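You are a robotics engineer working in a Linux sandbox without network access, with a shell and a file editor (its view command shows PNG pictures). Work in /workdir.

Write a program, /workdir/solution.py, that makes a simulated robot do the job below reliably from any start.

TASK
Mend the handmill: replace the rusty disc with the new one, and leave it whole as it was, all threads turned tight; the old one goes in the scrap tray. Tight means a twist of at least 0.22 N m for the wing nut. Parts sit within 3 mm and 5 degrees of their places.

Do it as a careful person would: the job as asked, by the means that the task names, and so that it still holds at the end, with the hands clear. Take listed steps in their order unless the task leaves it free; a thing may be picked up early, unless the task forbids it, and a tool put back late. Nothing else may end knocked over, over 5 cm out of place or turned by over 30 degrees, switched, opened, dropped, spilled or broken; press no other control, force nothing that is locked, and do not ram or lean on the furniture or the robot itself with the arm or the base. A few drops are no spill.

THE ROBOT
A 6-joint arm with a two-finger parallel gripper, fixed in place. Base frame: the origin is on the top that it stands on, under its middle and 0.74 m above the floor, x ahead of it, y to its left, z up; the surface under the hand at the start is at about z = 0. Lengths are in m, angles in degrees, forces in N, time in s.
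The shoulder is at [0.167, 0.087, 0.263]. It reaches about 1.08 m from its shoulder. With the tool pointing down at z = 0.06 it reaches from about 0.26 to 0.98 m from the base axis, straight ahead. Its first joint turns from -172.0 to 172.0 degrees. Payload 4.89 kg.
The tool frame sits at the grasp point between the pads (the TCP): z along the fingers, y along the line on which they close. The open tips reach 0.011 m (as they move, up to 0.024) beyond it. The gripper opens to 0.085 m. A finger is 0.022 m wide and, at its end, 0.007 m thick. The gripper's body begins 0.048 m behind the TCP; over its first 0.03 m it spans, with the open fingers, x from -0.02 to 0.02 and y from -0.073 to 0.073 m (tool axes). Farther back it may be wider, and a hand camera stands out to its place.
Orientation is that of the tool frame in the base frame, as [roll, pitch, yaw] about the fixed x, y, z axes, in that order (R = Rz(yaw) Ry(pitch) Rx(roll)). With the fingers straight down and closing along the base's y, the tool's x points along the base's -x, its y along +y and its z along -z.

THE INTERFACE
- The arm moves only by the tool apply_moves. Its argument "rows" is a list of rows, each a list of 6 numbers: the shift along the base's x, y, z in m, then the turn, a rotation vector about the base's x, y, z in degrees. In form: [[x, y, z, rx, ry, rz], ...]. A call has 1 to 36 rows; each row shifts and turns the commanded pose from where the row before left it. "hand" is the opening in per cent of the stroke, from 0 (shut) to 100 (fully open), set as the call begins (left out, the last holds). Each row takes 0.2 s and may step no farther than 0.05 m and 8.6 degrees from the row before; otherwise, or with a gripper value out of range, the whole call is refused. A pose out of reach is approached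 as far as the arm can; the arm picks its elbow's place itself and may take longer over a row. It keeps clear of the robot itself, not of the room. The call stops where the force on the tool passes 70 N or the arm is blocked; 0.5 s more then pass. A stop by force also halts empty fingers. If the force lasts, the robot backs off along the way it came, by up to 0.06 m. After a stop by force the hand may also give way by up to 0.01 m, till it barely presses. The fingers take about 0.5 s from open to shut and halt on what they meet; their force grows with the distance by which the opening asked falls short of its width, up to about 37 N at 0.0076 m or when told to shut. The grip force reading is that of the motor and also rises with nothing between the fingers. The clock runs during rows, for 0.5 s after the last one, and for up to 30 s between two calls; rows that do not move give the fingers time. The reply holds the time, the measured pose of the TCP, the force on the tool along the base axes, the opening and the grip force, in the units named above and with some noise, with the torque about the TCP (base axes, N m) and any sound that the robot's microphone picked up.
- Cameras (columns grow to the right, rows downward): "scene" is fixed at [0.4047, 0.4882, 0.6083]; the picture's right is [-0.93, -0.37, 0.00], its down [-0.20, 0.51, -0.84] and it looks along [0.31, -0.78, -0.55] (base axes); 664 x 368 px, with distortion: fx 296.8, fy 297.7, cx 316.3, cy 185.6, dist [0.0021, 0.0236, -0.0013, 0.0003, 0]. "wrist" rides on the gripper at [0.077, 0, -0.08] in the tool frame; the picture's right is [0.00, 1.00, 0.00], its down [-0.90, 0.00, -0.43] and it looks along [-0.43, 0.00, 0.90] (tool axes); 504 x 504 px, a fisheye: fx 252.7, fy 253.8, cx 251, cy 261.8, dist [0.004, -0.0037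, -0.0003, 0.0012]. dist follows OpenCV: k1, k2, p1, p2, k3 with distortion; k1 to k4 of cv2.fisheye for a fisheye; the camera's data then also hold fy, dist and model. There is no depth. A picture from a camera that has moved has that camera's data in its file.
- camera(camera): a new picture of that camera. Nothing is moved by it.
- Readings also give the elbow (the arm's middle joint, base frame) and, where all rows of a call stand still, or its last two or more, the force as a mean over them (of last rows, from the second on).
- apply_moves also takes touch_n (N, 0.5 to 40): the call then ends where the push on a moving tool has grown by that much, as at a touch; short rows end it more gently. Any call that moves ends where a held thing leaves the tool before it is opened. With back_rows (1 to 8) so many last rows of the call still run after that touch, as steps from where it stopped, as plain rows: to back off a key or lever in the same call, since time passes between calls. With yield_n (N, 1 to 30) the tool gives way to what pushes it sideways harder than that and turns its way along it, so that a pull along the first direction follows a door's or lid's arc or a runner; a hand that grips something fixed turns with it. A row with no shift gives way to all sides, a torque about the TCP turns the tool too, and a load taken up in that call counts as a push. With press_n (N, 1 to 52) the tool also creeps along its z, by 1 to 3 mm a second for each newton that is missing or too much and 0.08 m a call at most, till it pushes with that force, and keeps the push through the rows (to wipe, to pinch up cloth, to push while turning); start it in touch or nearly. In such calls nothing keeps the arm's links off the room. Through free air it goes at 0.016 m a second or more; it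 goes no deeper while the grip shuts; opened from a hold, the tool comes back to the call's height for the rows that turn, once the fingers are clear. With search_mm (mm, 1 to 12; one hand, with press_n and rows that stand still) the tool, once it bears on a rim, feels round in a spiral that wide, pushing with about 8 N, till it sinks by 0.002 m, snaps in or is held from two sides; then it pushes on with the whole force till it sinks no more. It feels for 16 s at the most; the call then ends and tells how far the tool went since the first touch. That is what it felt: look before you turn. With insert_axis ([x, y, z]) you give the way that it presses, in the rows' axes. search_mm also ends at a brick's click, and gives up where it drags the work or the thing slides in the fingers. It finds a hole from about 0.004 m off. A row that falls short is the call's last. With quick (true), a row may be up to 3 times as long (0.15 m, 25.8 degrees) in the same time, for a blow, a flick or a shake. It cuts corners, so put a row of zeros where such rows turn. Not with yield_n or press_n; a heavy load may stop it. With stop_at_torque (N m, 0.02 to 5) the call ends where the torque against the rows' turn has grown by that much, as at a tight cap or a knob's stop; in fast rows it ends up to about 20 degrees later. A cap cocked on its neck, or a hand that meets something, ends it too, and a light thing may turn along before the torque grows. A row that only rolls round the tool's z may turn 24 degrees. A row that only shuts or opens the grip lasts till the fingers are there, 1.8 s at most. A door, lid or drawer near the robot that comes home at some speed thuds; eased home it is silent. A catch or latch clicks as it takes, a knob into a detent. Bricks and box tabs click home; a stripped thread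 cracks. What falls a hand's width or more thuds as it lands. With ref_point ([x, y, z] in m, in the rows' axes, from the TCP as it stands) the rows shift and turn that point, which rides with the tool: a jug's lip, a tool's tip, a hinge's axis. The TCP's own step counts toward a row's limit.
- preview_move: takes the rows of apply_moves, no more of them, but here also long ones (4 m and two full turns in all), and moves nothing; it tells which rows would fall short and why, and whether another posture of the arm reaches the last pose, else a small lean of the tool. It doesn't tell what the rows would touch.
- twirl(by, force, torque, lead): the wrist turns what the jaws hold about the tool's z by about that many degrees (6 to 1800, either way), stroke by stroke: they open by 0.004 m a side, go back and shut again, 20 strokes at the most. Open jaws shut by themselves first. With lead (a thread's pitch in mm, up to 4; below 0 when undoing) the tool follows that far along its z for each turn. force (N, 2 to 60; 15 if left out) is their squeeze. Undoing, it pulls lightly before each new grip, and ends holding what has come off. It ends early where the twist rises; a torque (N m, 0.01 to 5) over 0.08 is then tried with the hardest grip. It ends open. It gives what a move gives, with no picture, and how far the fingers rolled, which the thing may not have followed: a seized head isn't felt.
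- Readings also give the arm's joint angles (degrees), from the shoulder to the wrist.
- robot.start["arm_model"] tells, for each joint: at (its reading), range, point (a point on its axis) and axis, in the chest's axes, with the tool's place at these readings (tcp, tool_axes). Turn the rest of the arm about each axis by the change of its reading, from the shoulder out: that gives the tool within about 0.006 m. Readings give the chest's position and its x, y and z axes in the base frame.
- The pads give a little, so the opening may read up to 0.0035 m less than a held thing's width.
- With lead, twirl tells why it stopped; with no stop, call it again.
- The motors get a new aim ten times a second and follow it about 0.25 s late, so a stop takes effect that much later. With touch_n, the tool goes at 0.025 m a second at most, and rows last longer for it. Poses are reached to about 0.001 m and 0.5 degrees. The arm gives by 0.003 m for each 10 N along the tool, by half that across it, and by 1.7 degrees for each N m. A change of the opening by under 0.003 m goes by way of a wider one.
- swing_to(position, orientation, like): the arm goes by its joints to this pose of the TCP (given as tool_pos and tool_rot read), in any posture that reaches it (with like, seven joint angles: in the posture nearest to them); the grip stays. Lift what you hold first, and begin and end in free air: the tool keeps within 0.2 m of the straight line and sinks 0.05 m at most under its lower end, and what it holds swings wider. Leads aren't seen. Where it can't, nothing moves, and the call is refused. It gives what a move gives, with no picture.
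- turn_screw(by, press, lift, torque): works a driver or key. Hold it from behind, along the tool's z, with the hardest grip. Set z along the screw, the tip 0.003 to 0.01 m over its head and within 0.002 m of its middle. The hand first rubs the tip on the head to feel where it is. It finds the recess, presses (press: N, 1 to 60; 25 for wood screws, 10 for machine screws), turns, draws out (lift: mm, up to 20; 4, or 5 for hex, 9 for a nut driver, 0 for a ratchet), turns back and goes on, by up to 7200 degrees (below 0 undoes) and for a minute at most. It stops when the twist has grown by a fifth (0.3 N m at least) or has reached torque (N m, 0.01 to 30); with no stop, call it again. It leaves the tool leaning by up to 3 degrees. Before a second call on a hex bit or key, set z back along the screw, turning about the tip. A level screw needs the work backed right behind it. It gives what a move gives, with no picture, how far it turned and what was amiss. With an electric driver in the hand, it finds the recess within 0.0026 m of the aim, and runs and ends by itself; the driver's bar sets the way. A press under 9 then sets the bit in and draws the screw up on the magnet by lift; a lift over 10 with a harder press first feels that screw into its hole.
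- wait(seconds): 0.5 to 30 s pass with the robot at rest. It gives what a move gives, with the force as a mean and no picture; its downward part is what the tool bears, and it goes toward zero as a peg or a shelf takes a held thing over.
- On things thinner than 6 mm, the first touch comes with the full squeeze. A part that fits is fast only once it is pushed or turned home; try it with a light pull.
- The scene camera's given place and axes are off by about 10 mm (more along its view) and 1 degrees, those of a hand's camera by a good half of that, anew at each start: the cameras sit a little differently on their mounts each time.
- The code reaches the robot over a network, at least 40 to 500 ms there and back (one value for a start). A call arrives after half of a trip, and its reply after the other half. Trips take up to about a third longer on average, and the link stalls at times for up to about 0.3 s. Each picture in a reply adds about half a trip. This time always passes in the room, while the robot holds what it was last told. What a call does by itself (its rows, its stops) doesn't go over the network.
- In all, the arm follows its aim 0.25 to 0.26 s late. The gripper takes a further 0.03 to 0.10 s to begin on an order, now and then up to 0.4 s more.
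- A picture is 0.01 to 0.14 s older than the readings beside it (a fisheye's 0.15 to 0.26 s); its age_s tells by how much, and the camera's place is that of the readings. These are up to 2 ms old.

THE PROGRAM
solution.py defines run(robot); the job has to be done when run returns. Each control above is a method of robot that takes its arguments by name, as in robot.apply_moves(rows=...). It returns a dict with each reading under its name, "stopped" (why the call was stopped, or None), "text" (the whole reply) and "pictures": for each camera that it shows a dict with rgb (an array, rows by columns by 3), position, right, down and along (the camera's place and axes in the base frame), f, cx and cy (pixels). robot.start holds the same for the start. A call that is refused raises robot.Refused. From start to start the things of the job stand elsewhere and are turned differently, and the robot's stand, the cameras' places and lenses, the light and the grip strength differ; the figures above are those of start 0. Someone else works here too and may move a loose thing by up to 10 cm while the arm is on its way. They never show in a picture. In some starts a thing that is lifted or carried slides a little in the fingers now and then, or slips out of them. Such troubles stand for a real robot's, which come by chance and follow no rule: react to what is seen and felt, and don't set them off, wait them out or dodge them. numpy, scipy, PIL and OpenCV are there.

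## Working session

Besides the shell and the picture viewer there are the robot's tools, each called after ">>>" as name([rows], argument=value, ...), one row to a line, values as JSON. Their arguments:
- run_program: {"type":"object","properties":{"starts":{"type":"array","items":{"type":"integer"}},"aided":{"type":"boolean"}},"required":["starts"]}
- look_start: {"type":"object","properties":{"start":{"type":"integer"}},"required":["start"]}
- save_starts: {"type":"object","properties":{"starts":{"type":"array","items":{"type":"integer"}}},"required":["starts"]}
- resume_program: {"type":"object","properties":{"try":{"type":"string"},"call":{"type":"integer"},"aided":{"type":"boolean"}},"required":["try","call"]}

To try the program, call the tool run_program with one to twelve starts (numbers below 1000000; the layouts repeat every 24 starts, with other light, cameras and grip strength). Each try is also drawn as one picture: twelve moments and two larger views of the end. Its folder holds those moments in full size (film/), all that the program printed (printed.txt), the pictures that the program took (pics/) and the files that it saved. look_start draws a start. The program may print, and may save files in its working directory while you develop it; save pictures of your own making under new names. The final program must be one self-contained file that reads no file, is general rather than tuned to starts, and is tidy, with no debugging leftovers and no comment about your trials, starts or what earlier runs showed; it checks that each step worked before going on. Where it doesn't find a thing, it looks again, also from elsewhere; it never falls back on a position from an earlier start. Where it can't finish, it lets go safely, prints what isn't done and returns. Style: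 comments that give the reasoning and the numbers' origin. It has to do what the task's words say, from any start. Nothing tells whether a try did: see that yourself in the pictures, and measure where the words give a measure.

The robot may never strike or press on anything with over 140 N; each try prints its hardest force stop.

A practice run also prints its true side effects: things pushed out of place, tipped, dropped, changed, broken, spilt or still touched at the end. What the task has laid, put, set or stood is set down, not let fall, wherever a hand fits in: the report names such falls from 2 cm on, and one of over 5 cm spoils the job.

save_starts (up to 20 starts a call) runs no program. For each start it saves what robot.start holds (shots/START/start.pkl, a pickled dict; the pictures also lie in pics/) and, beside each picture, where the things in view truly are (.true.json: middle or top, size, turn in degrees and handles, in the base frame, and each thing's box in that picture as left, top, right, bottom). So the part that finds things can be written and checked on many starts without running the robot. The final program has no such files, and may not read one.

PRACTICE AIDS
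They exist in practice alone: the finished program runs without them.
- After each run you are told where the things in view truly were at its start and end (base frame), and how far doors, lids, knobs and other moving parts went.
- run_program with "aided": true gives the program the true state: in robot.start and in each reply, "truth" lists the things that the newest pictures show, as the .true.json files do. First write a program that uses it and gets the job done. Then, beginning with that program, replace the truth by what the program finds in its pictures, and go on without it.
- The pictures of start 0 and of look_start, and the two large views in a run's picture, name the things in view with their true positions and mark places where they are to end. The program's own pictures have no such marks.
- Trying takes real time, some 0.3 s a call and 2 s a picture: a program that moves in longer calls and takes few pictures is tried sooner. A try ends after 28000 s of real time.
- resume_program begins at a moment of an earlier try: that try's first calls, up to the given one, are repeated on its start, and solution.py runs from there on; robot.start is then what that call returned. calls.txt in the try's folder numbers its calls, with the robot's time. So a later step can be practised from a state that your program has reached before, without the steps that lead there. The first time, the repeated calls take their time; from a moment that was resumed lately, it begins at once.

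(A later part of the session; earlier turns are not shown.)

```bash
cd /workdir; cat dev/p2.py dev/p3.py
```

```text
def outline(view, scene, own):
    """Points on the borders where the first items of a scene show steel, and the way out of it."""
    corners = view.project(np.vstack([pose(s.corners) for solids, pose in scene[:own] for s in solids]))
    low, high = np.maximum(corners.min(0) - 8, 0), np.minimum(corners.max(0) + 8, view.seen.shape[::-1])
    if (high - low).min() < 8:
        return np.zeros((0, 3)), np.zeros((0, 2))
    step = max(0.5, np.sqrt(np.prod(high - low)) / 220)
    px = np.dstack(np.meshgrid(np.arange(low[0], high[0], step), np.arange(low[1], high[1], step)))
    depth, owner, look = trace(view.eye, view.rays(px), scene)
    mine = ((look == BRIGHT) & (owner < own)).astype(np.float32)
    vague = (look == VAGUE) | ((look == BRIGHT) & (owner >= own)) | (sample(view.seen, px) < 1)
    vague = ndimage.maximum_filter(vague, 2 * int(2.5 / step) + 1)
    gy, gx = np.gradient(cv2.GaussianBlur(mine, (0, 0), 1.5))
    edge = (mine > ndimage.binary_erosion(mine, border_value=1)) & ~vague & (np.hypot(gx, gy) > 0.15)
    out = -np.c_[gx[edge], gy[edge]]
    out /= np.linalg.norm(out, axis=1, keepdims=True)
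    border = px[edge] + out * step / 2 * np.abs(out).max(1, keepdims=True)
    return view.eye + view.rays(border) * depth[edge][:, None], out


def edges(view, px, out, reach):
    """How many pixels along out the picture turns from steel to wood, and whether it does."""
    s = np.arange(-reach - 2, reach + 2.01, 0.5)
    tint, blue = np.moveaxis(sample(view.tint, px[:, None] + s[None, :, None] * out[:, None]), 2, 0)
    rise, s = tint[:, 4:] - tint[:, :-4], s[3:-3]
    a, b, c = rise[:, :-2], rise[:, 1:-1], rise[:, 2:]
    peaks = (b >= a) & (b > c) & (b > 0.11 * blue[:, 6:])
    best = (peaks * b * np.exp(-0.5 * (s / reach) ** 2)).argmax(1)
    a, b, c, found = (m[np.arange(len(px)), best] for m in (a, b, c, peaks))
    return s[best] + 0.5 * np.clip(0.5 * (a - c) / np.minimum(a - 2 * b + c, -1e-6), -1, 1), found


def fit(views, parts, start, play, others=(), axes=np.eye(3), reaches=(8, 4, 2.5, 2)):
    """Move parts, a list of (solids, pose), as one till their outline meets that in the views.

    play is how far they may be from start: mm along and degrees about the given axes.
    others hide them or stand behind them. Returns the pose and the share of outline that fits.
    """
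    play = np.array(play) * np.repeat([0.001, np.pi / 180], 3)

    def moved(x):
        step = x[:6] * play
        return Pose(start.t + axes @ step[:3], Rot.from_rotvec(axes @ step[3:]).as_matrix() @ start.R)

    def across(x):  # the last unknown is the tenths of a pixel by which blur swells the steel
        pose = moved(x)
        return np.concatenate([(v.project(pose(p)) * out).sum(1) for v, p, out in marks]) + 0.1 * x[6]

    x = np.zeros(7)
    for reach in reaches:
        pose, marks = moved(x), []
        for view in views:
            scene = [(solids, pose * place) for solids, place in parts] + list(others) + view.hand
            points, out = outline(view, scene, len(parts))
            if len(points):
                marks.append((view, pose.inv()(points), out))
        if not marks:
            return pose, 0.0
        for width in (reach, max(2, reach / 2)):
            found = [edges(v, v.project(moved(x)(p)), out, width) for v, p, out in marks]
            offset, ok = map(np.concatenate, zip(*found))
            aim = across(x) - 0.1 * x[6] + offset
            for _ in range(4):  # Gauss-Newton; some ten neighbouring points tell as much as one
                miss = across(x) - aim
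                slope = np.column_stack([(across(x + d * 1e-3) - aim - miss) * 1e3 for d in np.eye(7)])
                weighted = slope.T * (0.1 * ok / (1 + (4 * miss / width) ** 2))
                x = x - np.linalg.solve(weighted @ slope + np.eye(7), weighted @ miss + x)
    return moved(x), float(np.mean(ok & (abs(across(x) - aim) < 1.2)))


def along_ribs(views, pose):
    """Turn a disc's pose onto its eight ribs; every other one is square to its hole."""
    angle, r = np.meshgrid(np.radians(np.arange(0, 360, 0.5)), np.arange(23, 40))
    points = pose(np.dstack([r * np.cos(angle), r * np.sin(angle), 12.5 - 0.155 * r]) / 1000)
    lines = 0
    for view in views:
        light = sample(view.light, view.project(points))
        lines = lines + abs(light - ndimage.median_filter(light, (1, 41), mode='wrap')).mean(0)
    lines = ndimage.gaussian_filter1d(lines.reshape(8, -1).sum(0), 4, mode='wrap')
    return pose * level((0, 0, 0), wrap(lines.argmax() / 2, 45))


def grain_matches(views, centre, reach):
    """Pixels at which two views show the same grain of the table, away from the mill at centre."""
    cell, half = 0.0012, 12
    points, margin = grid(centre, 0.36, cell), half + reach
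    usable = np.pad(apart(points, centre)[margin:-margin, margin:-margin] > 0.16, margin)
    maps = []
    for view in views:
        px = view.project(points)
        light = sample(view.light, px)
        grain = cv2.GaussianBlur(light, (0, 0), 0.6) - cv2.GaussianBlur(light, (0, 0), 4)
        shown = ndimage.minimum_filter(sample(view.clear, px), 2 * half + 1) > 0.99
        maps.append((np.clip(grain, -0.06, 0.06), shown & usable))
    matches = []
    for i, j in itertools.combinations(range(len(views)), 2):
        (first, first_shown), (second, second_shown) = maps[i], maps[j]
        corners = cv2.goodFeaturesToTrack(first, 250, 0.01, 14, blockSize=15,
                                          mask=(first_shown & second_shown).astype(np.uint8))
        pairs = []
        for x, y in () if corners is None else corners[:, 0].astype(int):
            scores = cv2.matchTemplate(second[y - margin:y + margin + 1, x - margin:x + margin + 1],
                                       first[y - half:y + half + 1, x - half:x + half + 1],
                                       cv2.TM_CCOEFF_NORMED)
            _, top, _, (u, v) = cv2.minMaxLoc(scores)
            if top < 0.7 or not (0 < u < 2 * reach and 0 < v < 2 * reach):
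                continue
            n = scores[v - 1:v + 2, u - 1:u + 2]
            skew = (n[0, 2] + n[2, 0] - n[2, 2] - n[0, 0]) / 4
            bend = [[2 * top - n[1, 2] - n[1, 0], skew], [skew, 2 * top - n[2, 1] - n[0, 1]]]
            if np.linalg.eigvalsh(bend)[0] > 0.02:  # a peak, not a ridge along the grain
                peak = np.linalg.solve(bend, [n[1, 2] - n[1, 0], n[2, 1] - n[0, 1]]) / 2 + (u, v)
                pairs.append((points[y, x], points[y, x] + np.r_[(peak - reach) * cell, 0]))
        if pairs:
            here, there = np.swapaxes(pairs, 0, 1)
            matches.append((views[i], views[i].project(here), views[j], views[j].project(there)))
    return matches


def calibrate(views, centre):
    """Find how the wrist camera really sits, by making the table agree between the views.

    Returns the correction for View.mount and the number of matches that bear it out.
    """
    def misses(fix):
        for view in views:
            view.mount(fix)
        return np.concatenate([(b.project(a.on_table(here)) - there).ravel() for a, here, b, there in matches])

    fix = np.zeros(6)
    for reach, scales in ((24, (3, 1, 0.4)), (4, (0.3,))):
        matches = grain_matches(views, centre, reach)
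        if not matches:
            return fix, 0
        for scale in scales:
            fix = least_squares(misses, fix, loss='cauchy', f_scale=scale, x_scale=0.01).x
        agree = np.sum(np.linalg.norm(misses(fix).reshape(-1, 2), axis=1) < 0.8)
    return fix, int(agree)


# In the tool's frame: the gripper's body, the camera and, whichever way it is turned, the wrist.
PALM = [box((-23, 23), (-76, 76), (-130, -45)), box((-42, 112), (-40, 40), (-130, -58)),
        rod([(45, -130), (110, -200), (110, -300)], sides=8)]


def fingers(gap):
    """The room that the fingers take in the tool's frame, with a little to spare."""
    inner, tip = gap * 500 - 0.5, fingertips(gap) * 1000 + 1
    pads = [box((-12, 12), (side * inner, side * (inner + 11)), (-25, tip), VAGUE) for side in (-1, 1)]
    links = [box((-16, 16), (side * (inner + 4), side * (inner + 24)), (-50, tip - 24), VAGUE) for side in (-1, 1)]
    return pads + links


def fingertips(gap):
    """How far the fingers reach beyond the tool point: 24 mm shut, 22 half open, 11 open."""
    return 0.024 - 0.013 * (max(gap, 0) / 0.085) ** 2.7


# ---------------------------------------------------------------- the arm

class Stuck(Exception):
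    """The job cannot go on."""


class Slipped(Exception):
    """The held part has left the fingers."""


STILL = [0.0] * 6
DOWN = np.diag([1.0, -1.0, -1.0])
STROKE = 0.085         # of the gripper
UPPER_ARM, FOREARM = 0.425, 0.392  # these and the wrist's offsets are from the arm's model
WRIST_OFFSET = 0.1333  # the wrist runs this far beside the plane of the first joint
ROLL_LIMIT = 170       # the last joint ends at 175
SWING_LIMIT = -101     # some 5 degrees farther to the right the arm meets the robot's body
GIVE = 0.00015         # m for each N across the tool
CRUISE = 0.25          # at this height a held yoke clears the mill


def pointing_down(point, yaw):
    """The tool with its fingers straight down and its camera on the side of yaw."""
    return Pose(point, turn('z', yaw) @ DOWN)


def raised(pose, dz):
    return Pose(pose.t + dz * UP, pose.R)


def at_least(pose, z):
    return raised(pose, max(0, z - pose.t[2]))


def row(a, b):
    return np.r_[b.t - a.t, Rot.from_matrix(b.R @ a.R.T).as_rotvec(degrees=True)]


def roll_rows(angle, step=23):
    """Rows that roll the downward tool clockwise, which is the way to tighten."""
    count = int(abs(angle) / step) + 1
    return [[0, 0, 0, 0, 0, -angle / count]] * count


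def opening(gap):
    return float(np.clip(100 * gap / STROKE, 0, 100))


class Arm:
    """Moves are planned from the commanded pose, aim: each call lands some 0.5 mm off it, at random."""

    def __init__(self, robot):
        self.robot = robot
        self.axis = np.array(robot.start['arm_model']['point'][0][:2])
        self.width = None  # of what the fingers hold
        self.wary = 0.0    # added room for the elbow, once it has met something
        self.keep_to(grid(self.axis, 0.8, 0.005))
        self.read(robot.start)
        self.aim = self.tool

    def read(self, reply):
        self.tool = Pose(reply['tool_pos'], turn('xyz', reply['tool_rot']))
        self.gap = reply['finger_gap']
        self.force = np.array(reply.get('mean force', reply['force']))
        self.twist = reply['wrist_torque'][2]
        self.leant = 'leant on' in reply.get('text', '')

    def outward(self, point):
        return heading(bearing(point[:2] - self.axis))

    def swing(self, point):
        """The first joint's angle with the tool straight over a point."""
        beside = np.arcsin(WRIST_OFFSET / np.maximum(apart(point, self.axis), WRIST_OFFSET))
        return bearing(point[..., :2] - self.axis) - np.degrees(beside)

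    def roll(self, pose):
        """The last joint's angle at a pose of the tool."""
        return wrap(self.swing(pose.t) + 180 - pose.yaw)

    def rolled(self, point, roll):
        return pointing_down(point, self.swing(point) + 180 - roll)

    def keep_to(self, points):
        """Have the hand swing only over these points, as far as they are in easy reach."""
        self.room = points[(apart(points, self.axis) < 0.8) & (self.swing(points) > SWING_LIMIT)][:, :2]

    def wide(self, pose, more=0.0):
        """The nearest upright pose at which hand and elbow have room to swing.

        The nearer and higher the tool, the farther back the elbow stands. Swung to the right it is
        over the table; otherwise it is behind the foot, where a wall or a pier may be, and has to
        stay nearly over the shoulder.
        """
        back = np.interp(bearing(self.room - self.axis), (-15, 5), (0.11, 0.03))
        drop = np.sqrt(UPPER_ARM ** 2 - back ** 2) - pose.t[2] + 0.021  # from the elbow to the wrist
        ahead = np.sqrt(np.maximum(FOREARM ** 2 - drop ** 2, 0)) - back + 0.1
        least = np.maximum(np.hypot(ahead, WRIST_OFFSET), 0.3) + self.wary + more
        cost = apart(self.room, pose.t) + 10 * np.maximum(least - apart(self.room, self.axis), 0)
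        point = pose.t if cost.min() < 0.004 else np.r_[self.room[cost.argmin()], pose.t[2]]
        return self.rolled(point, self.roll(pose))

    def between(self, a, b, step, angle):
        """Poses after a and up to b that go round the base and never wind the wrist past its end."""
        spin = self.swing(b.t) - self.swing(a.t) - self.roll(b) + self.roll(a)
        ends = np.array([[apart(p.t, self.axis), bearing(self.outward(p.t)), p.t[2], yaw,
                          *Rot.from_matrix(pointing_down(p.t, p.yaw).R.T @ p.R).as_rotvec(degrees=True)]
                         for p, yaw in ((a, a.yaw), (b, a.yaw + spin))])
        change = ends[1] - ends[0]
        length = np.linalg.norm(change[:3] * [1, np.radians(ends[:, 0].max()), 1])
        count = int(np.ceil(max(length / step, (abs(spin) + np.linalg.norm(change[4:])) / angle) - 1e-6))
        return [pointing_down(np.r_[self.axis, z] + r * heading(side), yaw)
                * Pose(R=Rot.from_rotvec(lean, degrees=True).as_matrix())
                for r, side, z, yaw, *lean in np.linspace(*ends, count + 1)[1:]]

    def path(self, way, step=0.04, angle=8.0):
        """The rows that lead through some poses."""
        poses = [pose for a, b in zip([self.aim, *way], way) for pose in self.between(a, b, step, angle)]
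        return [row(a, b) for a, b in zip([self.aim, *poses], poses)]

    def route(self, goal, clear):
        """Waypoints up, across and down, or None if out of reach; clear gives the safe height over a point."""
        ends, ways = [self.aim, goal], []
        if apart(self.aim.t, goal.t) < 0.15 and abs(self.roll(goal) - self.roll(self.aim)) < 50:
            height = max(clear(p.t) for p in ends)
            ways.append([at_least(p, height) for p in ends] + [goal])
        low = [at_least(p, clear(p.t)) for p in ends]
        for more in (0, 0.04):
            a, b = (self.wide(at_least(p, CRUISE), more) for p in ends)
            ways.append([low[0], a, *(self.wide(p, more) for p in self.between(a, b, 0.2, 120)), low[1], goal])
        for way in ways:
            rows = np.array(self.path(way, 0.12, 25) + [STILL])
            if 'would fall short' not in self.robot.preview_move(rows=rows.tolist()):
                return way
        return None

    def do(self, rows, **options):
        """Run rows. Returns why they were stopped, if they were."""
        for first in range(0, len(rows), 36):
            batch = np.array(rows[first:first + 36], float)
            reply = self.robot.apply_moves(rows=batch.tolist(), **options)
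            self.read(reply)
            for step in batch:
                self.aim = Pose(self.aim.t + step[:3], Rot.from_rotvec(step[3:], degrees=True).as_matrix() @ self.aim.R)
            miss = abs(row(self.aim, self.tool))
            if reply['stopped'] or 'press_n' in options or miss[:3].max() > 0.008 or miss[3:].max() > 3:
                self.aim = self.tool
            if self.width and self.gap < self.width - 0.004:
                self.width = None
                raise Slipped
            if reply['stopped']:
                return reply['stopped']
        return None

    def travel(self, goal, clear, tries=3, **options):
        """Go to a pose; tells whether the arm got there."""
        for _ in range(tries):
            way = self.route(goal, clear)
            if way is None:
                break
            step = 0.025 if self.width else 0.04  # what slips out of a slow hand is apt to land upright
            stopped = self.do(self.path(way, step) + [STILL], **options)
            if self.leant or stopped and 'held thing' not in stopped:  # never push on: ease off, leave more room
                self.wary += 0.03
                if self.wary > 0.1 or self.shift(0.03 * self.outward(self.tool.t), 0.01, touch_n=15):
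                    raise Stuck('something is in the way of the arm')
            elif not stopped and np.linalg.norm(self.tool.t - goal.t) < 0.008:
                self.aim = Pose(0.75 * self.aim.t + 0.25 * self.tool.t, self.aim.R)  # errors don't pile up
                return True
        return False

    def shift(self, vector, step=0.02, still=0, **options):
        count = int(np.linalg.norm(vector) / step) + 1
        return self.do([[*(np.array(vector) / count), 0, 0, 0]] * count + [STILL] * still, **options)

    def feel_down(self, distance, force=3, step=0.004):
        """Go down till the tool touches; tells whether it did."""
        start = self.aim
        touched = bool(self.shift(-distance * UP, step, touch_n=force))
        if touched:
            self.aim = raised(start, self.tool.t[2] - start.t[2])
        return touched

    def weigh(self):
        self.do([STILL] * 3)
        return self.force

    def open(self, gap, rows=()):
        self.width = None
        self.do([STILL] * (3 if len(rows) else 1) + list(rows), hand=opening(gap))

    def grip(self, width):
        """Close on something of a known width, with the full squeeze; tells whether it is there."""
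        self.do([STILL] * 3, hand=opening(width - 0.012))
        if self.gap > width + 0.003:  # the fingers may be slow to start
            self.do([STILL] * 2)
        self.width = width if abs(self.gap - width) < 0.003 else None
        return bool(self.width)
```

```bash
cd /workdir; sed -n 1,380p dev/p4.py
```

```text
# ---------------------------------------------------------------- the job

TRIES = 6
PITCH = 0.00125   # M8
NUT_FREE = 0.136  # height of a nut's foot where its thread begins, 6.4 turns over its seat
TIGHT = 0.5       # N m: the 0.22 asked for, with ample room for the noise of the reading
FORK = 0.022      # at this gap the nut's hub is free and the fingers' edges bear on its wings,
FORK_LAG = 37     # which then trail the tool by so many degrees;
FORK_LEAD = 15    # the fingers are put in so far round toward that
HOME = 0.004      # a part in the hand that rests less high over its seat than this is in
NUT_REACH = 0.24  # nearer to the base axis the hand cannot roll freely over a nut
LEANS = (-30, 60)  # how far the hand can lean at the table, with its camera below and above
MILL_CUES = [(steel, WHOLE_MILL), (rust, [(DISC, DISC_SEAT)])]


@dataclass(eq=False)
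class Part:
    """A loose part: how it looks, how it is held and where it was last seen."""
    name: str
    solids: list
    colour: callable
    height: float
    widths: tuple        # between the fingers as they close along its x, which is usual, and its y
    hold: float          # of the tool point over its foot: the tips just clear what is below
    perch: float         # the height at which it would lodge if it fell on the mill
    period: int = 180    # the turn after which it looks the same
    cell: float = 0.002  # of the plan on which it is looked for
    rests: tuple = (Pose(),)  # the ways in which it can lie, the best first
    handle: float = 0.0  # the height of its wings or knob
    seat: Pose = None    # its pose in the mill's frame, while it is on the mill
    pose: Pose = None    # its pose in the room otherwise
    leads: tuple = ()    # more places to look, after it has slipped

    @property
    def width(self):
        return self.widths[0]

    def spot(self, views, rest, centre, half, count):
        """Guesses at its pose, with their scores; a wide search is coarser."""
        yaws = range(0, 180, 6) if self.period == 180 else (0,)
        found = spot(views, [(self.colour, [(self.solids, rest)])], centre, half, self.cell * (0.8 + 1.6 * half), yaws, count)
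        return [(score, pose * rest) for score, pose in found if score > 0.3]

    def grip(self, yaw=0, lean=0):
        """A tool pose, in the part's frame, in which it can be held; a leaning one reaches nearer."""
        upright = pointing_down((self.hold + 0.0025 * (lean != 0)) * UP, 90 + yaw)
        return upright * Pose((0, 0, 0.015)) * Pose(R=turn('y', lean)) * Pose((0, 0, -0.015))

    def grips(self, pose):
        """The tool poses in which it can be gripped as it lies, each with the width to expect."""
        if pose.tilt < 45:
            return {pose * self.grip(yaw, lean): self.widths[yaw // 90 % 2]
                    for yaw in range(0, 360, min(self.period, 90)) for lean in (0, -15, 15)}
        # Toppled, its handle lies just over the table, where only a corner of the pads gets at it.
        return {pointing_down(pose(self.handle * UP), pose.yaw + side) * Pose(R=turn('y', lean))
                * Pose((0.007 * np.sign(lean), 0, 0.004 - fingertips(self.width))): self.width
                for side in (-90, 90) for lean in (0, *LEANS)}

    def rest(self, held):
        """The best way to set it down out of a grip, given how far the hand can lean."""
        def strain(rest):
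            up = (rest.R @ held.R.T)[2]
            return max(abs(np.degrees(np.arctan2(up[0], -up[2])) - np.mean(LEANS)), np.ptp(LEANS) / 2 + 8)

        return min(self.rests, key=strain)


def wing_nut(seat):
    sides = [Pose((0, 0.012 * side, 0.0075), turn('x', 90 * side)) for side in (-1, 1)]
    return Part('wing nut', NUT, steel, height=0.024, widths=(0.042, 0.015), hold=0.0255, perch=NUT_FREE, cell=0.0012,
                rests=(Pose(), *sides, Pose((0, 0, 0.024), turn('x', 180))), handle=0.018, seat=seat)


def yoke(seat):
    sides = [Pose((0, 0.039 * side, 0.011), turn('x', 87 * side)) for side in (-1, 1)]
    return Part('yoke', YOKE, steel, height=0.078, widths=(0.008, 0.028), hold=0.085, perch=0.078,
                rests=(Pose(), *sides), handle=0.067, seat=seat)


def disc(name, colour, seat):
    return Part(name, DISC, colour, height=0.026, widths=(0.032, 0.032), hold=0.034, perch=0.093, period=45, seat=seat)


class Job:
    def __init__(self, robot):
        self.robot, self.arm = robot, Arm(robot)
        self.fix = np.zeros(6)
        self.mill = self.tray = None
        self.nuts, self.yoke = [wing_nut(seat) for seat in NUT_SEATS], yoke(YOKE_SEAT)
        self.old, self.new = disc('rusty disc', rust, DISC_SEAT), disc('new disc', steel, None)
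        self.parts = [self.new, self.old, self.yoke, *self.nuts]
        self.in_work = None
        self.held = Pose()        # the held part's pose in the tool's frame
        self.drawn = np.zeros(3)  # how far the mill was drawn from its place

    # ---- getting about

    def clear(self, point):
        """The tool's safe height: over the mill's 0.152, else over the parked yoke's 0.088."""
        hang = max(0.025, np.linalg.norm(self.held.t) if self.arm.width else 0)
        way = [point, self.arm.wide(Pose(np.r_[point[:2], CRUISE])).t]
        return hang + (0.1 if self.mill and apart(way, self.mill.t).min() > 0.21 else 0.17)

    def go(self, pose, **options):
        if not self.arm.travel(pose, self.clear, **options):
            raise Stuck('the arm cannot get to where it has to go')

    def room_at(self, points):
        """How far some points are from the nearest thing that stands tall."""
        cells = (np.atleast_2d(points)[:, 1::-1] - self.map[0, 0, 1::-1]) / 0.005
        return ndimage.map_coordinates(self.clearance, cells.T, order=1)

    def awkward(self, pose):
        """A cost for a tool pose: too near something tall or the wrist's end, leaning, far to roll."""
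        hand = pose([(0.11, 0, -0.08), (0, -0.075, -0.06), (0, 0.075, -0.06), (-0.05, 0, -0.08)])
        cost = np.maximum(0.05 - self.room_at(hand), 0).sum()
        cost += 2 * max(0.12 - self.room_at(pose((0, 0, -0.25)))[0], 0) * (pose.tilt < 160)
        cost += 5 * max(pose.R[:, 2] @ heading(self.arm.swing(pose.t)) - 0.7, 0)  # the wrist would hang too low
        cost += np.maximum(0.13 - apart(hand, self.mill.t), 0)[hand[:, 2] < 0.17].sum()
        cost += max(0.19 - apart(hand[0], self.arm.axis), 0) + 0.005 * (180 - pose.tilt)
        roll = self.arm.roll(pose)
        return cost + (abs(roll) > ROLL_LIMIT) + 2e-5 * abs(roll - self.arm.roll(self.arm.aim))

    def crowding(self, part, centre):
        """A cost for tool poses near centre, at a given gap: how deep the hand would stand in other things."""
        tops = relief(self.surroundings(part) + [(PLINTH, self.mill)], centre, 0.32, 0.004)[0]

        def cost(pose, gap):
            depth = (tops - relief([(PALM + fingers(gap + 0.018), pose)], centre, 0.32, 0.004, -1)[0]).max()
            return 1 + 10 * depth if depth > 0 else 0

        return cost

    def best(self, poses, extra=lambda pose: 0):
        """The least awkward of some tool poses that the arm can reach."""
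        for pose in sorted(poses, key=lambda pose: self.awkward(pose) + extra(pose)):
            if abs(self.arm.roll(pose)) < ROLL_LIMIT + 3 and self.arm.route(pose, self.clear):
                return pose
        raise Stuck('a place is out of reach')

    # ---- looking

    def picture(self):
        view = View(self.robot.camera(camera='wrist')['pictures']['wrist'], self.fix)
        view.hand = [(fingers(self.arm.gap), self.arm.tool)]
        return view

    def lookout(self, pose):
        return self.arm.wide(at_least(pose, self.clear(pose.t)))

    def look_from(self, pose):
        self.arm.travel(self.lookout(pose), self.clear, 1)  # a picture from short of there is of use too
        return self.picture()

    def look_round(self, centre, height, rolls=(-130, -45, 45, 130)):
        """Pictures to all sides from over a place."""
        point = self.arm.wide(Pose(np.r_[centre[:2], height])).t
        rolls = sorted(rolls, reverse=bool(self.arm.roll(self.arm.aim) > 0))
        return [self.look_from(self.arm.rolled(point, roll)) for roll in rolls]

    def look_at(self, target, height, sides=(-0.04, 0.04)):
        """Pictures from either side of a target, with the camera as nearly over it as may be."""
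        def cost(pose):
            return self.awkward(pose) + max(abs(pose.inv()(target)[0] - 0.065) - 0.025, 0)

        above = [self.arm.rolled(np.r_[target[:2], height], roll) for roll in range(-150, 151, 30)]
        options = [[self.lookout(pose * Pose((-0.06, side, 0))) for side in sides] for pose in above]
        poses = min(options, key=lambda poses: max(map(cost, poses)))
        return [self.look_from(pose) for pose in sorted(poses, key=lambda pose: apart(pose.t, self.arm.aim.t))]

    def assembly(self, without=None):
        """The mill with what is on it now, in its own frame."""
        return [(BODY, Pose())] + [(DULL_DISC if part is self.old else part.solids, part.seat)
                                   for part in self.parts if part.seat and part is not without]

    def lying_about(self, but):
        return [part for part in self.parts if part.pose and not part.seat and part is not but]

    def surroundings(self, part):
        """What may hide a part or stand behind it."""
        loose = [(other.solids, other.pose) for other in self.lying_about(part) if other is not self.old]
        return loose + [(solids, self.mill * seat) for solids, seat in self.assembly(part)]

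    def find_mill(self):
        """The mill is steel around a patch of rust. Any one picture may show it, to about 3 cm."""
        views = [View(picture) for picture in self.robot.start['pictures'].values()]
        for centre in (self.arm.tool.t, (0.42, 0), (0.35, 0.25), (0.35, -0.25), None):
            found = [spot([view], MILL_CUES, (0.35, 0, 0), 0.6, 0.006, range(0, 360, 10))[0] for view in views]
            score, pose = max(found, key=lambda pair: pair[0])
            if score > 0.32:  # the mill scores about 0.5, anything else in the room about 0.2
                return pose
            if centre is not None:
                views = self.look_round(centre, 0.36)
        raise Stuck('the mill is nowhere to be seen')

    def survey(self):
        """Calibrate the wrist camera and find the mill, the new disc, the tray and free places."""
        self.arm.open(STROKE)
        centre = self.find_mill().t
        views = self.look_round(centre, 0.33)
        self.mill = spot(views, MILL_CUES, centre, 0.15, 0.004, range(0, 360, 6))[0][1]
        # Views from other places and heights pin down what rolling alone leaves open.
        for x, height, rolls in ((0.12, 0.3, (-100, 100)), (-0.2, 0.27, (-120, 0, 120))):
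            views += self.look_round(self.mill((x, -0.03, 0)), height, rolls)
        self.fix, support = calibrate(views, self.mill.t)
        if support < 60:
            raise Stuck('the table shows too little grain to calibrate the camera')
        self.tray = spot(views, [(red, [(TRAY, Pose())])], self.mill.t, 0.6, 0.005, range(0, 180, 10))[0][1]
        self.map_table(views)
        self.new.pose = spot(views, [(steel, [(DISC, Pose())])], self.mill.t + 0.005 * UP, 0.6, 0.004)[0][1]

    def map_table(self, views):
        """Map the level places, on the parts board and the bare table, and what stands tall."""
        self.map = grid(self.mill.t, 0.7, 0.005)
        bare = ndimage.binary_closing(plan(views, table_wood, self.map) > 0.1, iterations=3)
        score, board = spot(views, [(board_wood, [(BOARD, Pose())])], self.mill((-0.4, 0, 0)),
                            0.3, 0.006, range(0, 180, 4))[0]
        on_board = (abs(board.inv()(self.map)[..., :2]) < (0.125, 0.145)).all(2) & (score > 0.55)
        self.floor = 0.01 * on_board
        self.flat = 0.005 * np.maximum(*map(ndimage.distance_transform_edt, (bare & ~on_board, on_board)))
        # All that is not known to be table, such as walls and the leaflet, counts as tall.
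        known = bare | on_board
        for centre, radius in ((self.mill.t, 0.15), (self.tray.t, 0.115), (self.arm.axis, 0.27)):
            known |= apart(self.map, centre) < radius
        known = ndimage.binary_fill_holes(ndimage.binary_closing(known, iterations=8))
        self.clearance = 0.005 * ndimage.distance_transform_edt(known)
        self.arm.keep_to(self.map[self.clearance > 0.13])  # the camera stands out by 0.11

    def locate_mill(self):
        """The mill stands loose, so it is measured again before each piece of work on it."""
        for height in (0.22, 0.26, 0.3):
            views, parts = self.look_at(self.mill.t + 0.1 * UP, height), self.assembly()
            pose, share = fit(views, parts, self.mill, (5, 5, 0, 0, 0, 3))
            if share < 0.5:
                guess = spot(views, [(steel, parts)], self.mill.t, 0.13, 0.003, self.mill.yaw + np.arange(-45, 46, 3))[0][1]
                pose, share = max((pose, share), fit(views, parts, guess, (5, 5, 0, 0, 0, 3)), key=lambda pair: pair[1])
            if share > 0.35:  # a false match has under 0.2
                moved, self.mill = apart(pose.t, self.mill.t), pose
                if moved < 0.03:
                    return views
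        raise Stuck('the mill cannot be made out')

    def locate_tray(self):
        for height in (CRUISE, 0.3, 0.36):
            views = self.look_at(self.tray.t, height, (0,)) if height < 0.36 else self.look_round(self.mill.t, height)
            score, pose = spot(views, [(red, [(TRAY, Pose())])], self.tray.t, 0.2, 0.003, range(0, 180, 5))[0]
            if score > 0.5:
                moved, self.tray = apart(pose.t, self.tray.t), pose
                if moved < 0.04:
                    return
        raise Stuck('the scrap tray cannot be found')

    def make_out(self, part, views, guess):
        """Refine a guess at a part. Rust shows no sharp outline, so it is matched by area."""
        if part is self.old:
            found = [spot(views, [(rust, [(DISC, Pose())])], guess.t + dz * UP, 0.012, 0.001)[0]
                     for dz in (-0.005, 0, 0.005, 0.01, 0.015)]
            return max(found, key=lambda pair: pair[0])[::-1]
        model, others = [(part.solids, Pose())], self.surroundings(part)
        lean = 8 if part is self.new or guess.tilt > 45 else 2
        pose, share = fit(views, model, guess, (4, 4, 6, lean, lean, 6), others)
        flat = Pose(pose.t, turn('z', pose.yaw - guess.yaw) @ guess.R)
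        if np.linalg.norm(row(flat, pose)[3:]) < 5:  # within the error of the fit, so it lies flat
            pose, share = fit(views, model, flat, (2, 2, 3, 0, 0, 3), others, reaches=(3, 2))
        return (along_ribs(views, pose) if part is self.new else pose), share

    def identify(self, part, views, lead):
        """The pose of a part near a lead, whichever way it lies, or None."""
        aloft = lead.t[2] > 0.05
        centre = lead.t if aloft else np.r_[lead.t[:2], 0.005]
        guesses = (pose for rest in part.rests for _, pose in part.spot(views, rest, centre, 0.13, 3))
        found, least = None, 0.45 if part in self.nuts else 0.55  # false matches stay under 0.3 and 0.4
        for guess in itertools.chain([lead] * bool(aloft), guesses):
            pose, share = self.make_out(part, views, guess)
            if share > least and self.plausible(part, pose):
                found, least = pose, share
            if least > 0.7:
                break
        return found

    def locate(self, part):
        """Find a loose part: where it was, else nearby, else by looking round from higher up."""
        leads, part.leads = [*part.leads, part.pose], ()
        centres = [part.pose.t, self.mill.t]
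        for _ in range(2 * TRIES):
            if not leads and centres:
                views, below = self.look_round(centres.pop(0), 0.3), np.r_[self.arm.tool.t[:2], 0.005]
                found = [pair for rest in part.rests for pair in part.spot(views, rest, below, 0.45, 8)]
                for _, pose in sorted(found, key=lambda pair: -pair[0]):
                    if len(leads) < 4 and self.plausible(part, pose) and all(apart(pose.t, p.t) > 0.06 for p in leads):
                        leads.append(pose)
            if leads:
                lead = leads.pop(0)
                pose = self.identify(part, self.look_at(lead.t, self.clear(lead.t) + part.hold / 4), lead)
                if pose and apart(pose.t, lead.t) < 0.03:
                    part.pose = pose
                    return
                if pose:  # it has moved: look again from over it
                    leads.insert(0, pose)
        raise Stuck(f'the {part.name} cannot be found')

    def plausible(self, part, pose):
        """Whether a find is on the table, within reach and not another part that looks alike."""
        others = [other.pose.t for other in self.lying_about(part) if part in self.nuts]
        return (self.room_at(pose.t)[0] > 0.005 and 0.2 < apart(pose.t, self.arm.axis) < 0.9
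                and all(apart(pose.t, t) > 0.025 for t in others))

    # ---- picking up and setting down

    def close_on(self, part, pose):
        """Grip a part that stands at pose; tells whether the fingers have it."""
        arm, widths, crowding = self.arm, part.grips(pose), self.crowding(part, pose.t)

        def cost(goal):  # a crosswise grip only serves to get a part out of a tight place
            toppled = part.rest(goal.inv() * pose).tilt / 180
            return crowding(goal, widths[goal]) + 0.15 * (widths[goal] != part.width) + toppled

        goal = self.best(widths, cost)
        over = raised(goal, 0.03)
        if not part.seat and apart(pose.t, self.mill.t) < 0.2:  # beside the mill, feel all the way down
            over = at_least(over, self.clear(over.t))
        self.go(over, hand=opening(widths[goal] + 0.018))
        if arm.feel_down(over.t[2] - goal.t[2], 5, 0.005):
            arm.shift(0.002 * UP)
        if arm.tool.t[2] > goal.t[2] + 0.014 or not arm.grip(widths[goal]):
            self.let_go(part)
            return False
        self.held = Pose(arm.tool.inv()(pose.t) * (1, 0, 1), goal.R.T @ pose.R)  # the fingers centre and square it
        return True

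    def let_go(self, part):
        self.arm.open((self.arm.width or part.width) + 0.016)
        self.arm.shift(0.045 * UP)

    def take(self, part, pose):
        """Grip a part and lift it clear of its studs or its place; tells whether it is held as usual."""
        if not self.close_on(part, pose):
            return False
        part.seat, part.pose = None, pose
        self.arm.shift((0.072 if part is self.yoke else 0.03) * UP, 0.008)
        return self.arm.width == part.width and pose.tilt < 45

    def sits_well(self, part):
        """See how the part sits in the fingers; tells whether it is still square and deep in them."""
        if part is self.old:
            return True
        view, tool = self.picture(), self.arm.tool
        tries = [fit([view], [(part.solids, Pose())], raised(tool * self.held, -drop), (2, 0.5, 4, 0.5, 4, 0.3),
                     self.surroundings(part), tool.R, (8, 4, 2)) for drop in (0, 0.005, 0.01)]
        pose, share = max(tries, key=lambda pair: pair[1])
        change = (tool * self.held).inv() * pose
        if share < 0.5:
            return True
        square = change.tilt < 5 and apart(change.t, (0, 0)) < 0.0025
        if not square:
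            self.held = tool.inv() * pose
        elif abs(change.t[2]) > 0.002:  # less is within the error of the fit
            self.held = self.held * Pose(change.t * UP)
        return square and self.held.t[2] < part.hold + 0.006

    def free_place(self, part):
        """A level place for a part, clear of the others and of all that is tall, well within reach."""
        size = {self.yoke: 0.085, self.new: 0.055}.get(part, 0.035)
        reach, to_mill = apart(self.map, self.arm.axis), apart(self.map, self.mill.t)
        side = bearing(self.map[..., :2] - self.arm.axis)
        lacks = [3 * (size + 0.01 - self.flat), 2 * (0.14 - self.clearance), 0.245 - to_mill,
                 3 * (0.33 - reach), 0.2 * (0.39 - reach), reach - 0.72, 0.015 * (abs(side - 4) - 76),
                 size + 0.13 - apart(self.map, self.tray.t)]
        taken = {other: other.pose.t for other in self.lying_about(part)}
        if part in self.nuts and self.yoke.seat:  # the yoke needs the most room, so it chooses first
            taken[self.yoke] = self.free_place(self.yoke)
        for other, place in taken.items():
            lacks.append(3 * (size + {self.yoke: 0.13, self.new: 0.09}.get(other, 0.06) - apart(self.map, place)))
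        cost = np.maximum(lacks, 0).sum(0) + 0.02 * to_mill - 0.3 * self.floor
        y, x = np.unravel_index(cost.argmin(), cost.shape)
        return self.map[y, x] + self.floor[y, x] * UP

    def set_down(self, part, goal):
```

```bash
cd /workdir; sed -n 381,711p dev/p4.py
```

```text
        """Lower the held part to the tool pose goal and let go; tells whether it came to rest there."""
        arm = self.arm
        self.go(raised(goal, 0.028))
        if not arm.feel_down(0.05) or arm.tool.t[2] > goal.t[2] + 0.016:
            return False
        rest = arm.tool * self.held
        part.pose = level(np.r_[rest.t[:2], np.clip(rest.t[2], 0, 0.01)], rest.yaw)
        self.let_go(part)
        return True

    def park(self, part):
        """Set the held part down in a free place; a toppled one a quarter turn more upright, if may be."""
        for _ in range(TRIES):
            self.sits_well(part)
            place, rest = self.free_place(part), part.rest(self.held)
            goals = [level(place, yaw) * rest * self.held.inv() for yaw in range(0, 360, 20)]
            crowding = self.crowding(part, place)
            if self.set_down(part, self.best(goals, lambda goal: crowding(goal, self.arm.width))):
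                return True
            self.flat = np.minimum(self.flat, apart(self.map, place) - 0.06)  # something lies there
            self.arm.shift(0.06 * UP)
        raise Stuck(f'there is no place for the {part.name}')

    def scrap(self, part):
        """Lay the rusty disc in the tray, off centre or leaning if the middle is out of reach."""
        arm = self.arm
        for _ in range(TRIES):
            self.locate_tray()
            places = []
            for lean, x, y in itertools.product((0, 7, 14), (-0.026, 0, 0.026), (-0.016, 0, 0.016)):
                # The wrist finds most room outward and toward the front.
                way = turn('z', np.interp(arm.swing(self.tray.t), (-110, -90), (50, 0))) @ arm.outward(self.tray.t)
                places.append(Pose(self.tray((x, y, 0.004 + 0.045 * np.sin(np.radians(lean)))),
                                   Rot.from_rotvec(lean * np.cross(UP, way), degrees=True).as_matrix()))
            poses = [min((place * level((0, 0, 0), yaw) * self.held.inv() for yaw in range(0, 360, 30)), key=self.awkward)
                     for place in places]
            if self.set_down(part, self.best(poses, lambda pose: apart(pose.t, self.tray.t))):
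                self.locate_tray()
                self.locate(part)
                return bool((abs(self.tray.inv()(part.pose.t)) < (0.045, 0.035, 0.015)).all())
        raise Stuck('the rusty disc finds no rest in the tray')

    def move(self, part, put):
        """Fetch a part from wherever it is and put it; if it slips or doesn't take, begin again."""
        self.in_work = part
        for _ in range(2 * TRIES):
            try:
                if part.seat or put in (self.fit_part, self.screw_on):
                    self.locate_mill()
                if self.fetch(part) and put(part):
                    return
                if self.arm.width:  # a new grip and a new look may do it
                    self.park(part)
            except Slipped:
                self.lose(part)
        raise Stuck(f'the {part.name} would not go where it should')

    def fetch(self, part):
        if not part.seat:
            self.locate(part)
            if part not in self.nuts or part.pose.t[2] < 0.12:
                return self.take(part, part.pose)
            part.seat = self.mill.inv() * level(np.r_[part.pose.t[:2], NUT_FREE], part.pose.yaw)  # back on its stud
        return self.unscrew(part) if part in self.nuts else self.take(part, self.mill * part.seat)

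    def lose(self, part):
        """A slip may be noticed late, so the part lies somewhere between its last place and the hand."""
        self.arm.open(part.width + 0.018)
        if part.seat:
            return
        below = self.arm.tool * self.held
        part.leads = [part.pose, level(np.r_[(part.pose.t + below.t)[:2] / 2, 0.005], below.yaw)]
        part.pose = level(np.r_[below.t[:2], 0.005], below.yaw)
        if apart(below.t, self.mill.t) < 0.08:
            part.leads = [at_least(part.pose, part.perch), *part.leads]
            if part is self.new:  # right down in its seat it has no outline of its own, but can be felt
                part.seat = DISC_SEAT
                if abs(self.excess(part)) > 0.0025:
                    part.seat = None

    # ---- the mill as a whole

    def slide_mill(self, shift):
        """Draw the mill along the table by its yoke, which the nuts hold fast; returns how far it went."""
        arm, start = self.arm, self.mill.t
        for _ in range(TRIES):
            way = start + shift - self.mill.t
            if np.linalg.norm(way) < 0.0025:
                return self.mill.t - start
            if np.linalg.norm(way) > 0.05:  # someone else has given it a new place
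                return np.zeros(3)
            if self.close_on(self.yoke, self.mill * YOKE_SEAT):
                arm.width, grasp = None, arm.tool.t
                arm.shift(0.004 * UP)  # takes some 12 N off the table, so it slides and doesn't tip
                arm.shift(way * (1 + 0.002 / np.linalg.norm(way)), 0.003, touch_n=30)  # the arm gives 2 mm
                arm.shift(arm.tool.t - arm.aim.t)
                self.mill = Pose(self.mill.t + (arm.tool.t - grasp) * (1, 1, 0), self.mill.R)
                self.let_go(self.yoke)
            self.locate_mill()
        raise Stuck('the mill does not slide')

    def make_room(self):
        """A mill too near the base is drawn outward for the time of the work."""
        self.locate_mill()
        stud = min((self.mill(seat.t) for seat in NUT_SEATS), key=lambda point: apart(point, self.arm.axis))
        lack = NUT_REACH - apart(stud, self.arm.axis)
        if lack > 0:
            self.drawn = self.slide_mill(min(lack + 0.006, 0.045) * self.arm.outward(stud))

    # ---- the wing nuts

    def straddle(self, point, yaw, way):
        """Bring the open fingers down round a nut at this yaw of the tool, or half a turn from it,
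        as far back as can be for turning that way (1 tightens). Tells whether they got there."""
        arm, back = self.arm, -way * ROLL_LIMIT
        roll = back + way * (way * (arm.roll(pointing_down(point, yaw)) - back) % 180)
        if np.linalg.norm(arm.tool.t - point) < 0.012:
            arm.open(0.056, [[*(point - arm.aim.t), 0, 0, 0]] + roll_rows(roll - arm.roll(arm.aim)))
            return True
        self.go(raised(arm.rolled(point, roll), 0.03), hand=opening(0.058))
        return not arm.feel_down(0.03, 5, 0.005)

    def fork(self, stud, wings, way):
        """Put the fingers loosely to either side of a nut's wings, whose yaw is given.

        Like that they turn it by form, at any height and with over 1 N m, whereas a grip on the
        wings' tips slips from 0.3 N m on. Tells whether the fingers are in place.
        """
        arm = self.arm
        if not self.straddle(np.r_[stud[:2], NUT_SEATS[0].t[2] + 0.028], wings - FORK_LEAD * way, way):
            return False
        arm.do([STILL] * 3, hand=opening(FORK))
        if arm.gap > FORK + 0.004:
            arm.do([STILL] * 2)
        return arm.gap < FORK + 0.004

    def nut_on(self, nut):
        """The nut on its stud as the camera sees it, or None."""
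        foot = self.mill(nut.seat.t)
        views, others = self.look_at(foot, 0.225), self.surroundings(nut)
        tries = [fit(views, [(NUT, Pose())], level(foot, self.mill.yaw + yaw), (1.5, 1.5, 3, 0, 0, 12), others,
                     reaches=(6, 3, 2)) for yaw in range(0, 180, 15)]
        pose, share = max(tries, key=lambda pair: pair[1])
        return pose if share > 0.45 else None  # with the wings elsewhere it is under 0.3

    def unscrew(self, nut):
        """Turn a nut off its stud and lift it clear; tells whether the hand has it."""
        arm, pose = self.arm, self.nut_on(nut)
        if pose is None:
            return False
        foot, wings, empty = self.mill(nut.seat.t), pose.yaw, arm.weigh()
        loose = foot[2] > NUT_FREE - 0.0008
        if not loose:  # it may be tight
            if not self.fork(foot, wings, -1):
                self.let_go(nut)
                return False
            arm.do(roll_rows(-20, 5) + roll_rows(-130, 12), stop_at_torque=1.2)
            wings = arm.tool.yaw - FORK_LAG
        for _ in range(24):
            if not (self.straddle(foot + nut.hold * UP, wings + 90, -1) and arm.grip(nut.width)):
                self.let_go(nut)
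                return False
            # As long as the thread holds, a pull of a few mm loads the arm by some 5 N.
            stroke, loose = 0 if loose else ROLL_LIMIT + arm.roll(arm.aim), False
            arm.do(roll_rows(-stroke) + [[0, 0, 0.0025, 0, 0, 0]] + [STILL] * 3)
            wings = arm.tool.yaw + 90
            foot[:2] += 0.4 * (arm.tool.t + GIVE * (arm.force - empty) - foot)[:2]
            foot[2] = min(foot[2] + PITCH * stroke / 360, NUT_FREE)
            nut.seat = self.mill.inv() * level(foot, wings)
            if arm.force[2] - empty[2] > -1.5:
                arm.shift(0.0025 * UP, still=3)
                if arm.force[2] - empty[2] > -1.5:
                    self.held = nut.grip().inv()
                    nut.seat, nut.pose = None, level(foot, wings)
                    arm.shift(0.02 * UP, 0.005)
                    return True
        raise Stuck('a wing nut does not come off')

    def start_thread(self, nut, stud):
        """Set the held nut on a stud and give it most of a turn; tells whether the thread took."""
        arm = self.arm
        self.go(raised(arm.rolled(stud + nut.hold * UP, -ROLL_LIMIT), 0.024))
        if not self.sits_well(nut) or self.held.tilt < 176:
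            return False
        empty = arm.weigh()
        arm.shift((stud - (arm.aim * self.held).t) * (1, 1, 0))
        if not arm.feel_down((arm.aim * self.held).t[2] - NUT_FREE + 0.005, 3, 0.003):
            return False
        arm.do([STILL] * 3, press_n=8, search_mm=3)
        if abs((arm.tool * self.held).t[2] - NUT_FREE) > 0.0045:
            return False
        if arm.do(roll_rows(ROLL_LIMIT - arm.roll(arm.aim), 15), press_n=5, stop_at_torque=0.2):
            arm.do(roll_rows(-ROLL_LIMIT - arm.roll(arm.aim)))  # it binds, so it sits askew
        arm.shift(0.0045 * UP, still=3)
        return arm.force[2] - empty[2] < -2

    def run_down(self):
        """Turn the fork on to the wrist's end or till the nut is tight; tells whether it is.

        The torque can be read only just after a move, so once it rises the steps are small.
        """
        arm, idle = self.arm, np.inf  # steps since something resisted
        for _ in range(100):
            left = ROLL_LIMIT - arm.roll(arm.aim)
            if left < 3:
                break
            if idle < 12:
                arm.do(roll_rows(3))
                if arm.twist > TIGHT:
                    return True
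                idle = 0 if arm.twist > 0.1 else idle + 1
            elif arm.do(roll_rows(left, 15), stop_at_torque=0.2):
                idle = 0
        return False

    def screw_on(self, nut):
        """Screw the held nut on; tells whether it is tight, and all the way down."""
        arm, seat = self.arm, NUT_SEATS[self.nuts.index(nut)]
        stud = np.r_[self.mill(seat.t)[:2], NUT_FREE]
        if not self.start_thread(nut, stud) and not arm.shift(0.02 * UP, 0.005, touch_n=8):
            return False
        stud[:2] = (stud + arm.tool.t)[:2] / 2
        wings, tight = arm.tool.yaw + 90, False
        height = NUT_FREE - PITCH * (ROLL_LIMIT + arm.roll(arm.tool)) / 360
        while not tight and height > seat.t[2] - 0.003 and self.fork(stud, wings, 1):
            contact = arm.roll(arm.tool) + FORK_LAG - FORK_LEAD
            tight = self.run_down()
            wings = arm.tool.yaw + FORK_LAG
            height -= PITCH * max(arm.roll(arm.tool) - contact, 30) / 360
        nut.seat = at_least(level(seat.t, wings - self.mill.yaw), height)
        self.let_go(nut)
        return tight and height < seat.t[2] + 0.001

    # ---- yoke and disc

    def sink(self, goal, depth, search):
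        """Lower the held part toward the tool pose goal; how far over that it comes to rest."""
        arm, over = self.arm, raised(goal, depth + 0.006)
        arm.do(arm.path([at_least(arm.aim, over.t[2]), over]))
        if not arm.feel_down(depth + 0.012, 4, 0.003):
            return np.inf
        if search and arm.tool.t[2] > goal.t[2] + HOME:
            arm.do([STILL] * 3, press_n=8, search_mm=3, insert_axis=[0, 0, -1])
            arm.feel_down(depth, 4, 0.003)
        return arm.tool.t[2] - goal.t[2]

    def excess(self, part):
        """Feel the top of a part on the mill: how much higher it is than it should be."""
        arm, gap = self.arm, max(part.width - 0.016, 0)
        touch = self.mill(part.seat.t) + (part.height + fingertips(gap)) * UP
        self.go(raised(arm.rolled(touch, arm.roll(arm.aim)), 0.02), hand=opening(gap))
        arm.feel_down(0.028, 3, 0.003)
        excess = arm.tool.t[2] - touch[2]
        arm.shift(0.03 * UP)
        return excess

    def fit_part(self, part):
        """Put the disc on its arbor or the yoke on its studs; tells whether it is home."""
        arm = self.arm
        seat, depth = (YOKE_SEAT, 0.066) if part is self.yoke else (DISC_SEAT, 0.018)

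        def goals():
            return [self.mill * seat * level((0, 0, 0), yaw) * self.held.inv() for yaw in range(0, 360, part.period)]

        self.go(raised(self.best(goals()), depth + 0.014))
        if not self.sits_well(part):
            return False
        # The ribs leave open whether the disc's square hole is in line or 45 degrees off.
        # In line it sinks deeper, even if it catches on the arbor's edge.
        ways = sorted(goals(), key=lambda goal: abs(arm.roll(goal) - arm.roll(arm.aim)))
        ways = [ways[0], self.best(ways[1:3])] if part is self.new else ways[:1]
        rests = {}
        for goal in ways:
            rests[goal] = self.sink(goal, depth, False)
            if rests[goal] < HOME:
                break
        else:
            if not any(self.sink(goal, depth, True) < HOME for goal in sorted(ways, key=rests.get)):
                arm.shift((depth + 0.01) * UP, 0.008)
                return False
        part.seat = seat
        self.let_go(part)
        excess = self.excess(part)
        if abs(excess) > 0.0025:
            part.seat = raised(seat, excess) if excess > 0 else None
        return part.seat is seat

    # ---- from start to end

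    def put_back(self):
        """Return the mill to its place and see that it is whole."""
        self.locate_mill()
        self.slide_mill(-self.drawn)
        if not all(self.nut_on(nut) for nut in self.nuts):
            raise Stuck('a wing nut is not seen on its stud')

    def withdraw(self):
        """Set down whatever is still held and take the hand clear."""
        arm = self.arm
        try:
            if arm.width and not self.in_work.seat:
                self.park(self.in_work)
        except (Stuck, Slipped):
            arm.width = None
            arm.feel_down(arm.tool.t[2])
        arm.open(min(arm.gap + 0.016, STROKE))
        arm.do(arm.path([at_least(arm.aim, 0.2), arm.wide(at_least(arm.aim, 0.3))]))

    def mend(self):
        steps = [('find the things', self.survey),
                 ('make room for the hand', self.make_room),
                 *(('take a wing nut off', self.move, nut, self.park) for nut in self.nuts),
                 ('take the yoke off', self.move, self.yoke, self.park),
                 ('scrap the rusty disc', self.move, self.old, self.scrap),
                 ('fit the new disc', self.move, self.new, self.fit_part),
                 ('put the yoke back', self.move, self.yoke, self.fit_part),
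                 *(('screw a wing nut tight', self.move, nut, self.screw_on) for nut in self.nuts),
                 ('leave the mill whole in its place', self.put_back)]
        for done, (_, step, *arguments) in enumerate(steps):
            try:
                step(*arguments)
            except (Stuck, self.robot.Refused) as reason:
                print(f'Stopped, as {reason}. Not done: ' + ', '.join(name for name, *_ in steps[done:]) + '.')
                break
        else:
            print('The mill is mended.')
        self.withdraw()


def run(robot):
    Job(robot).mend()
```

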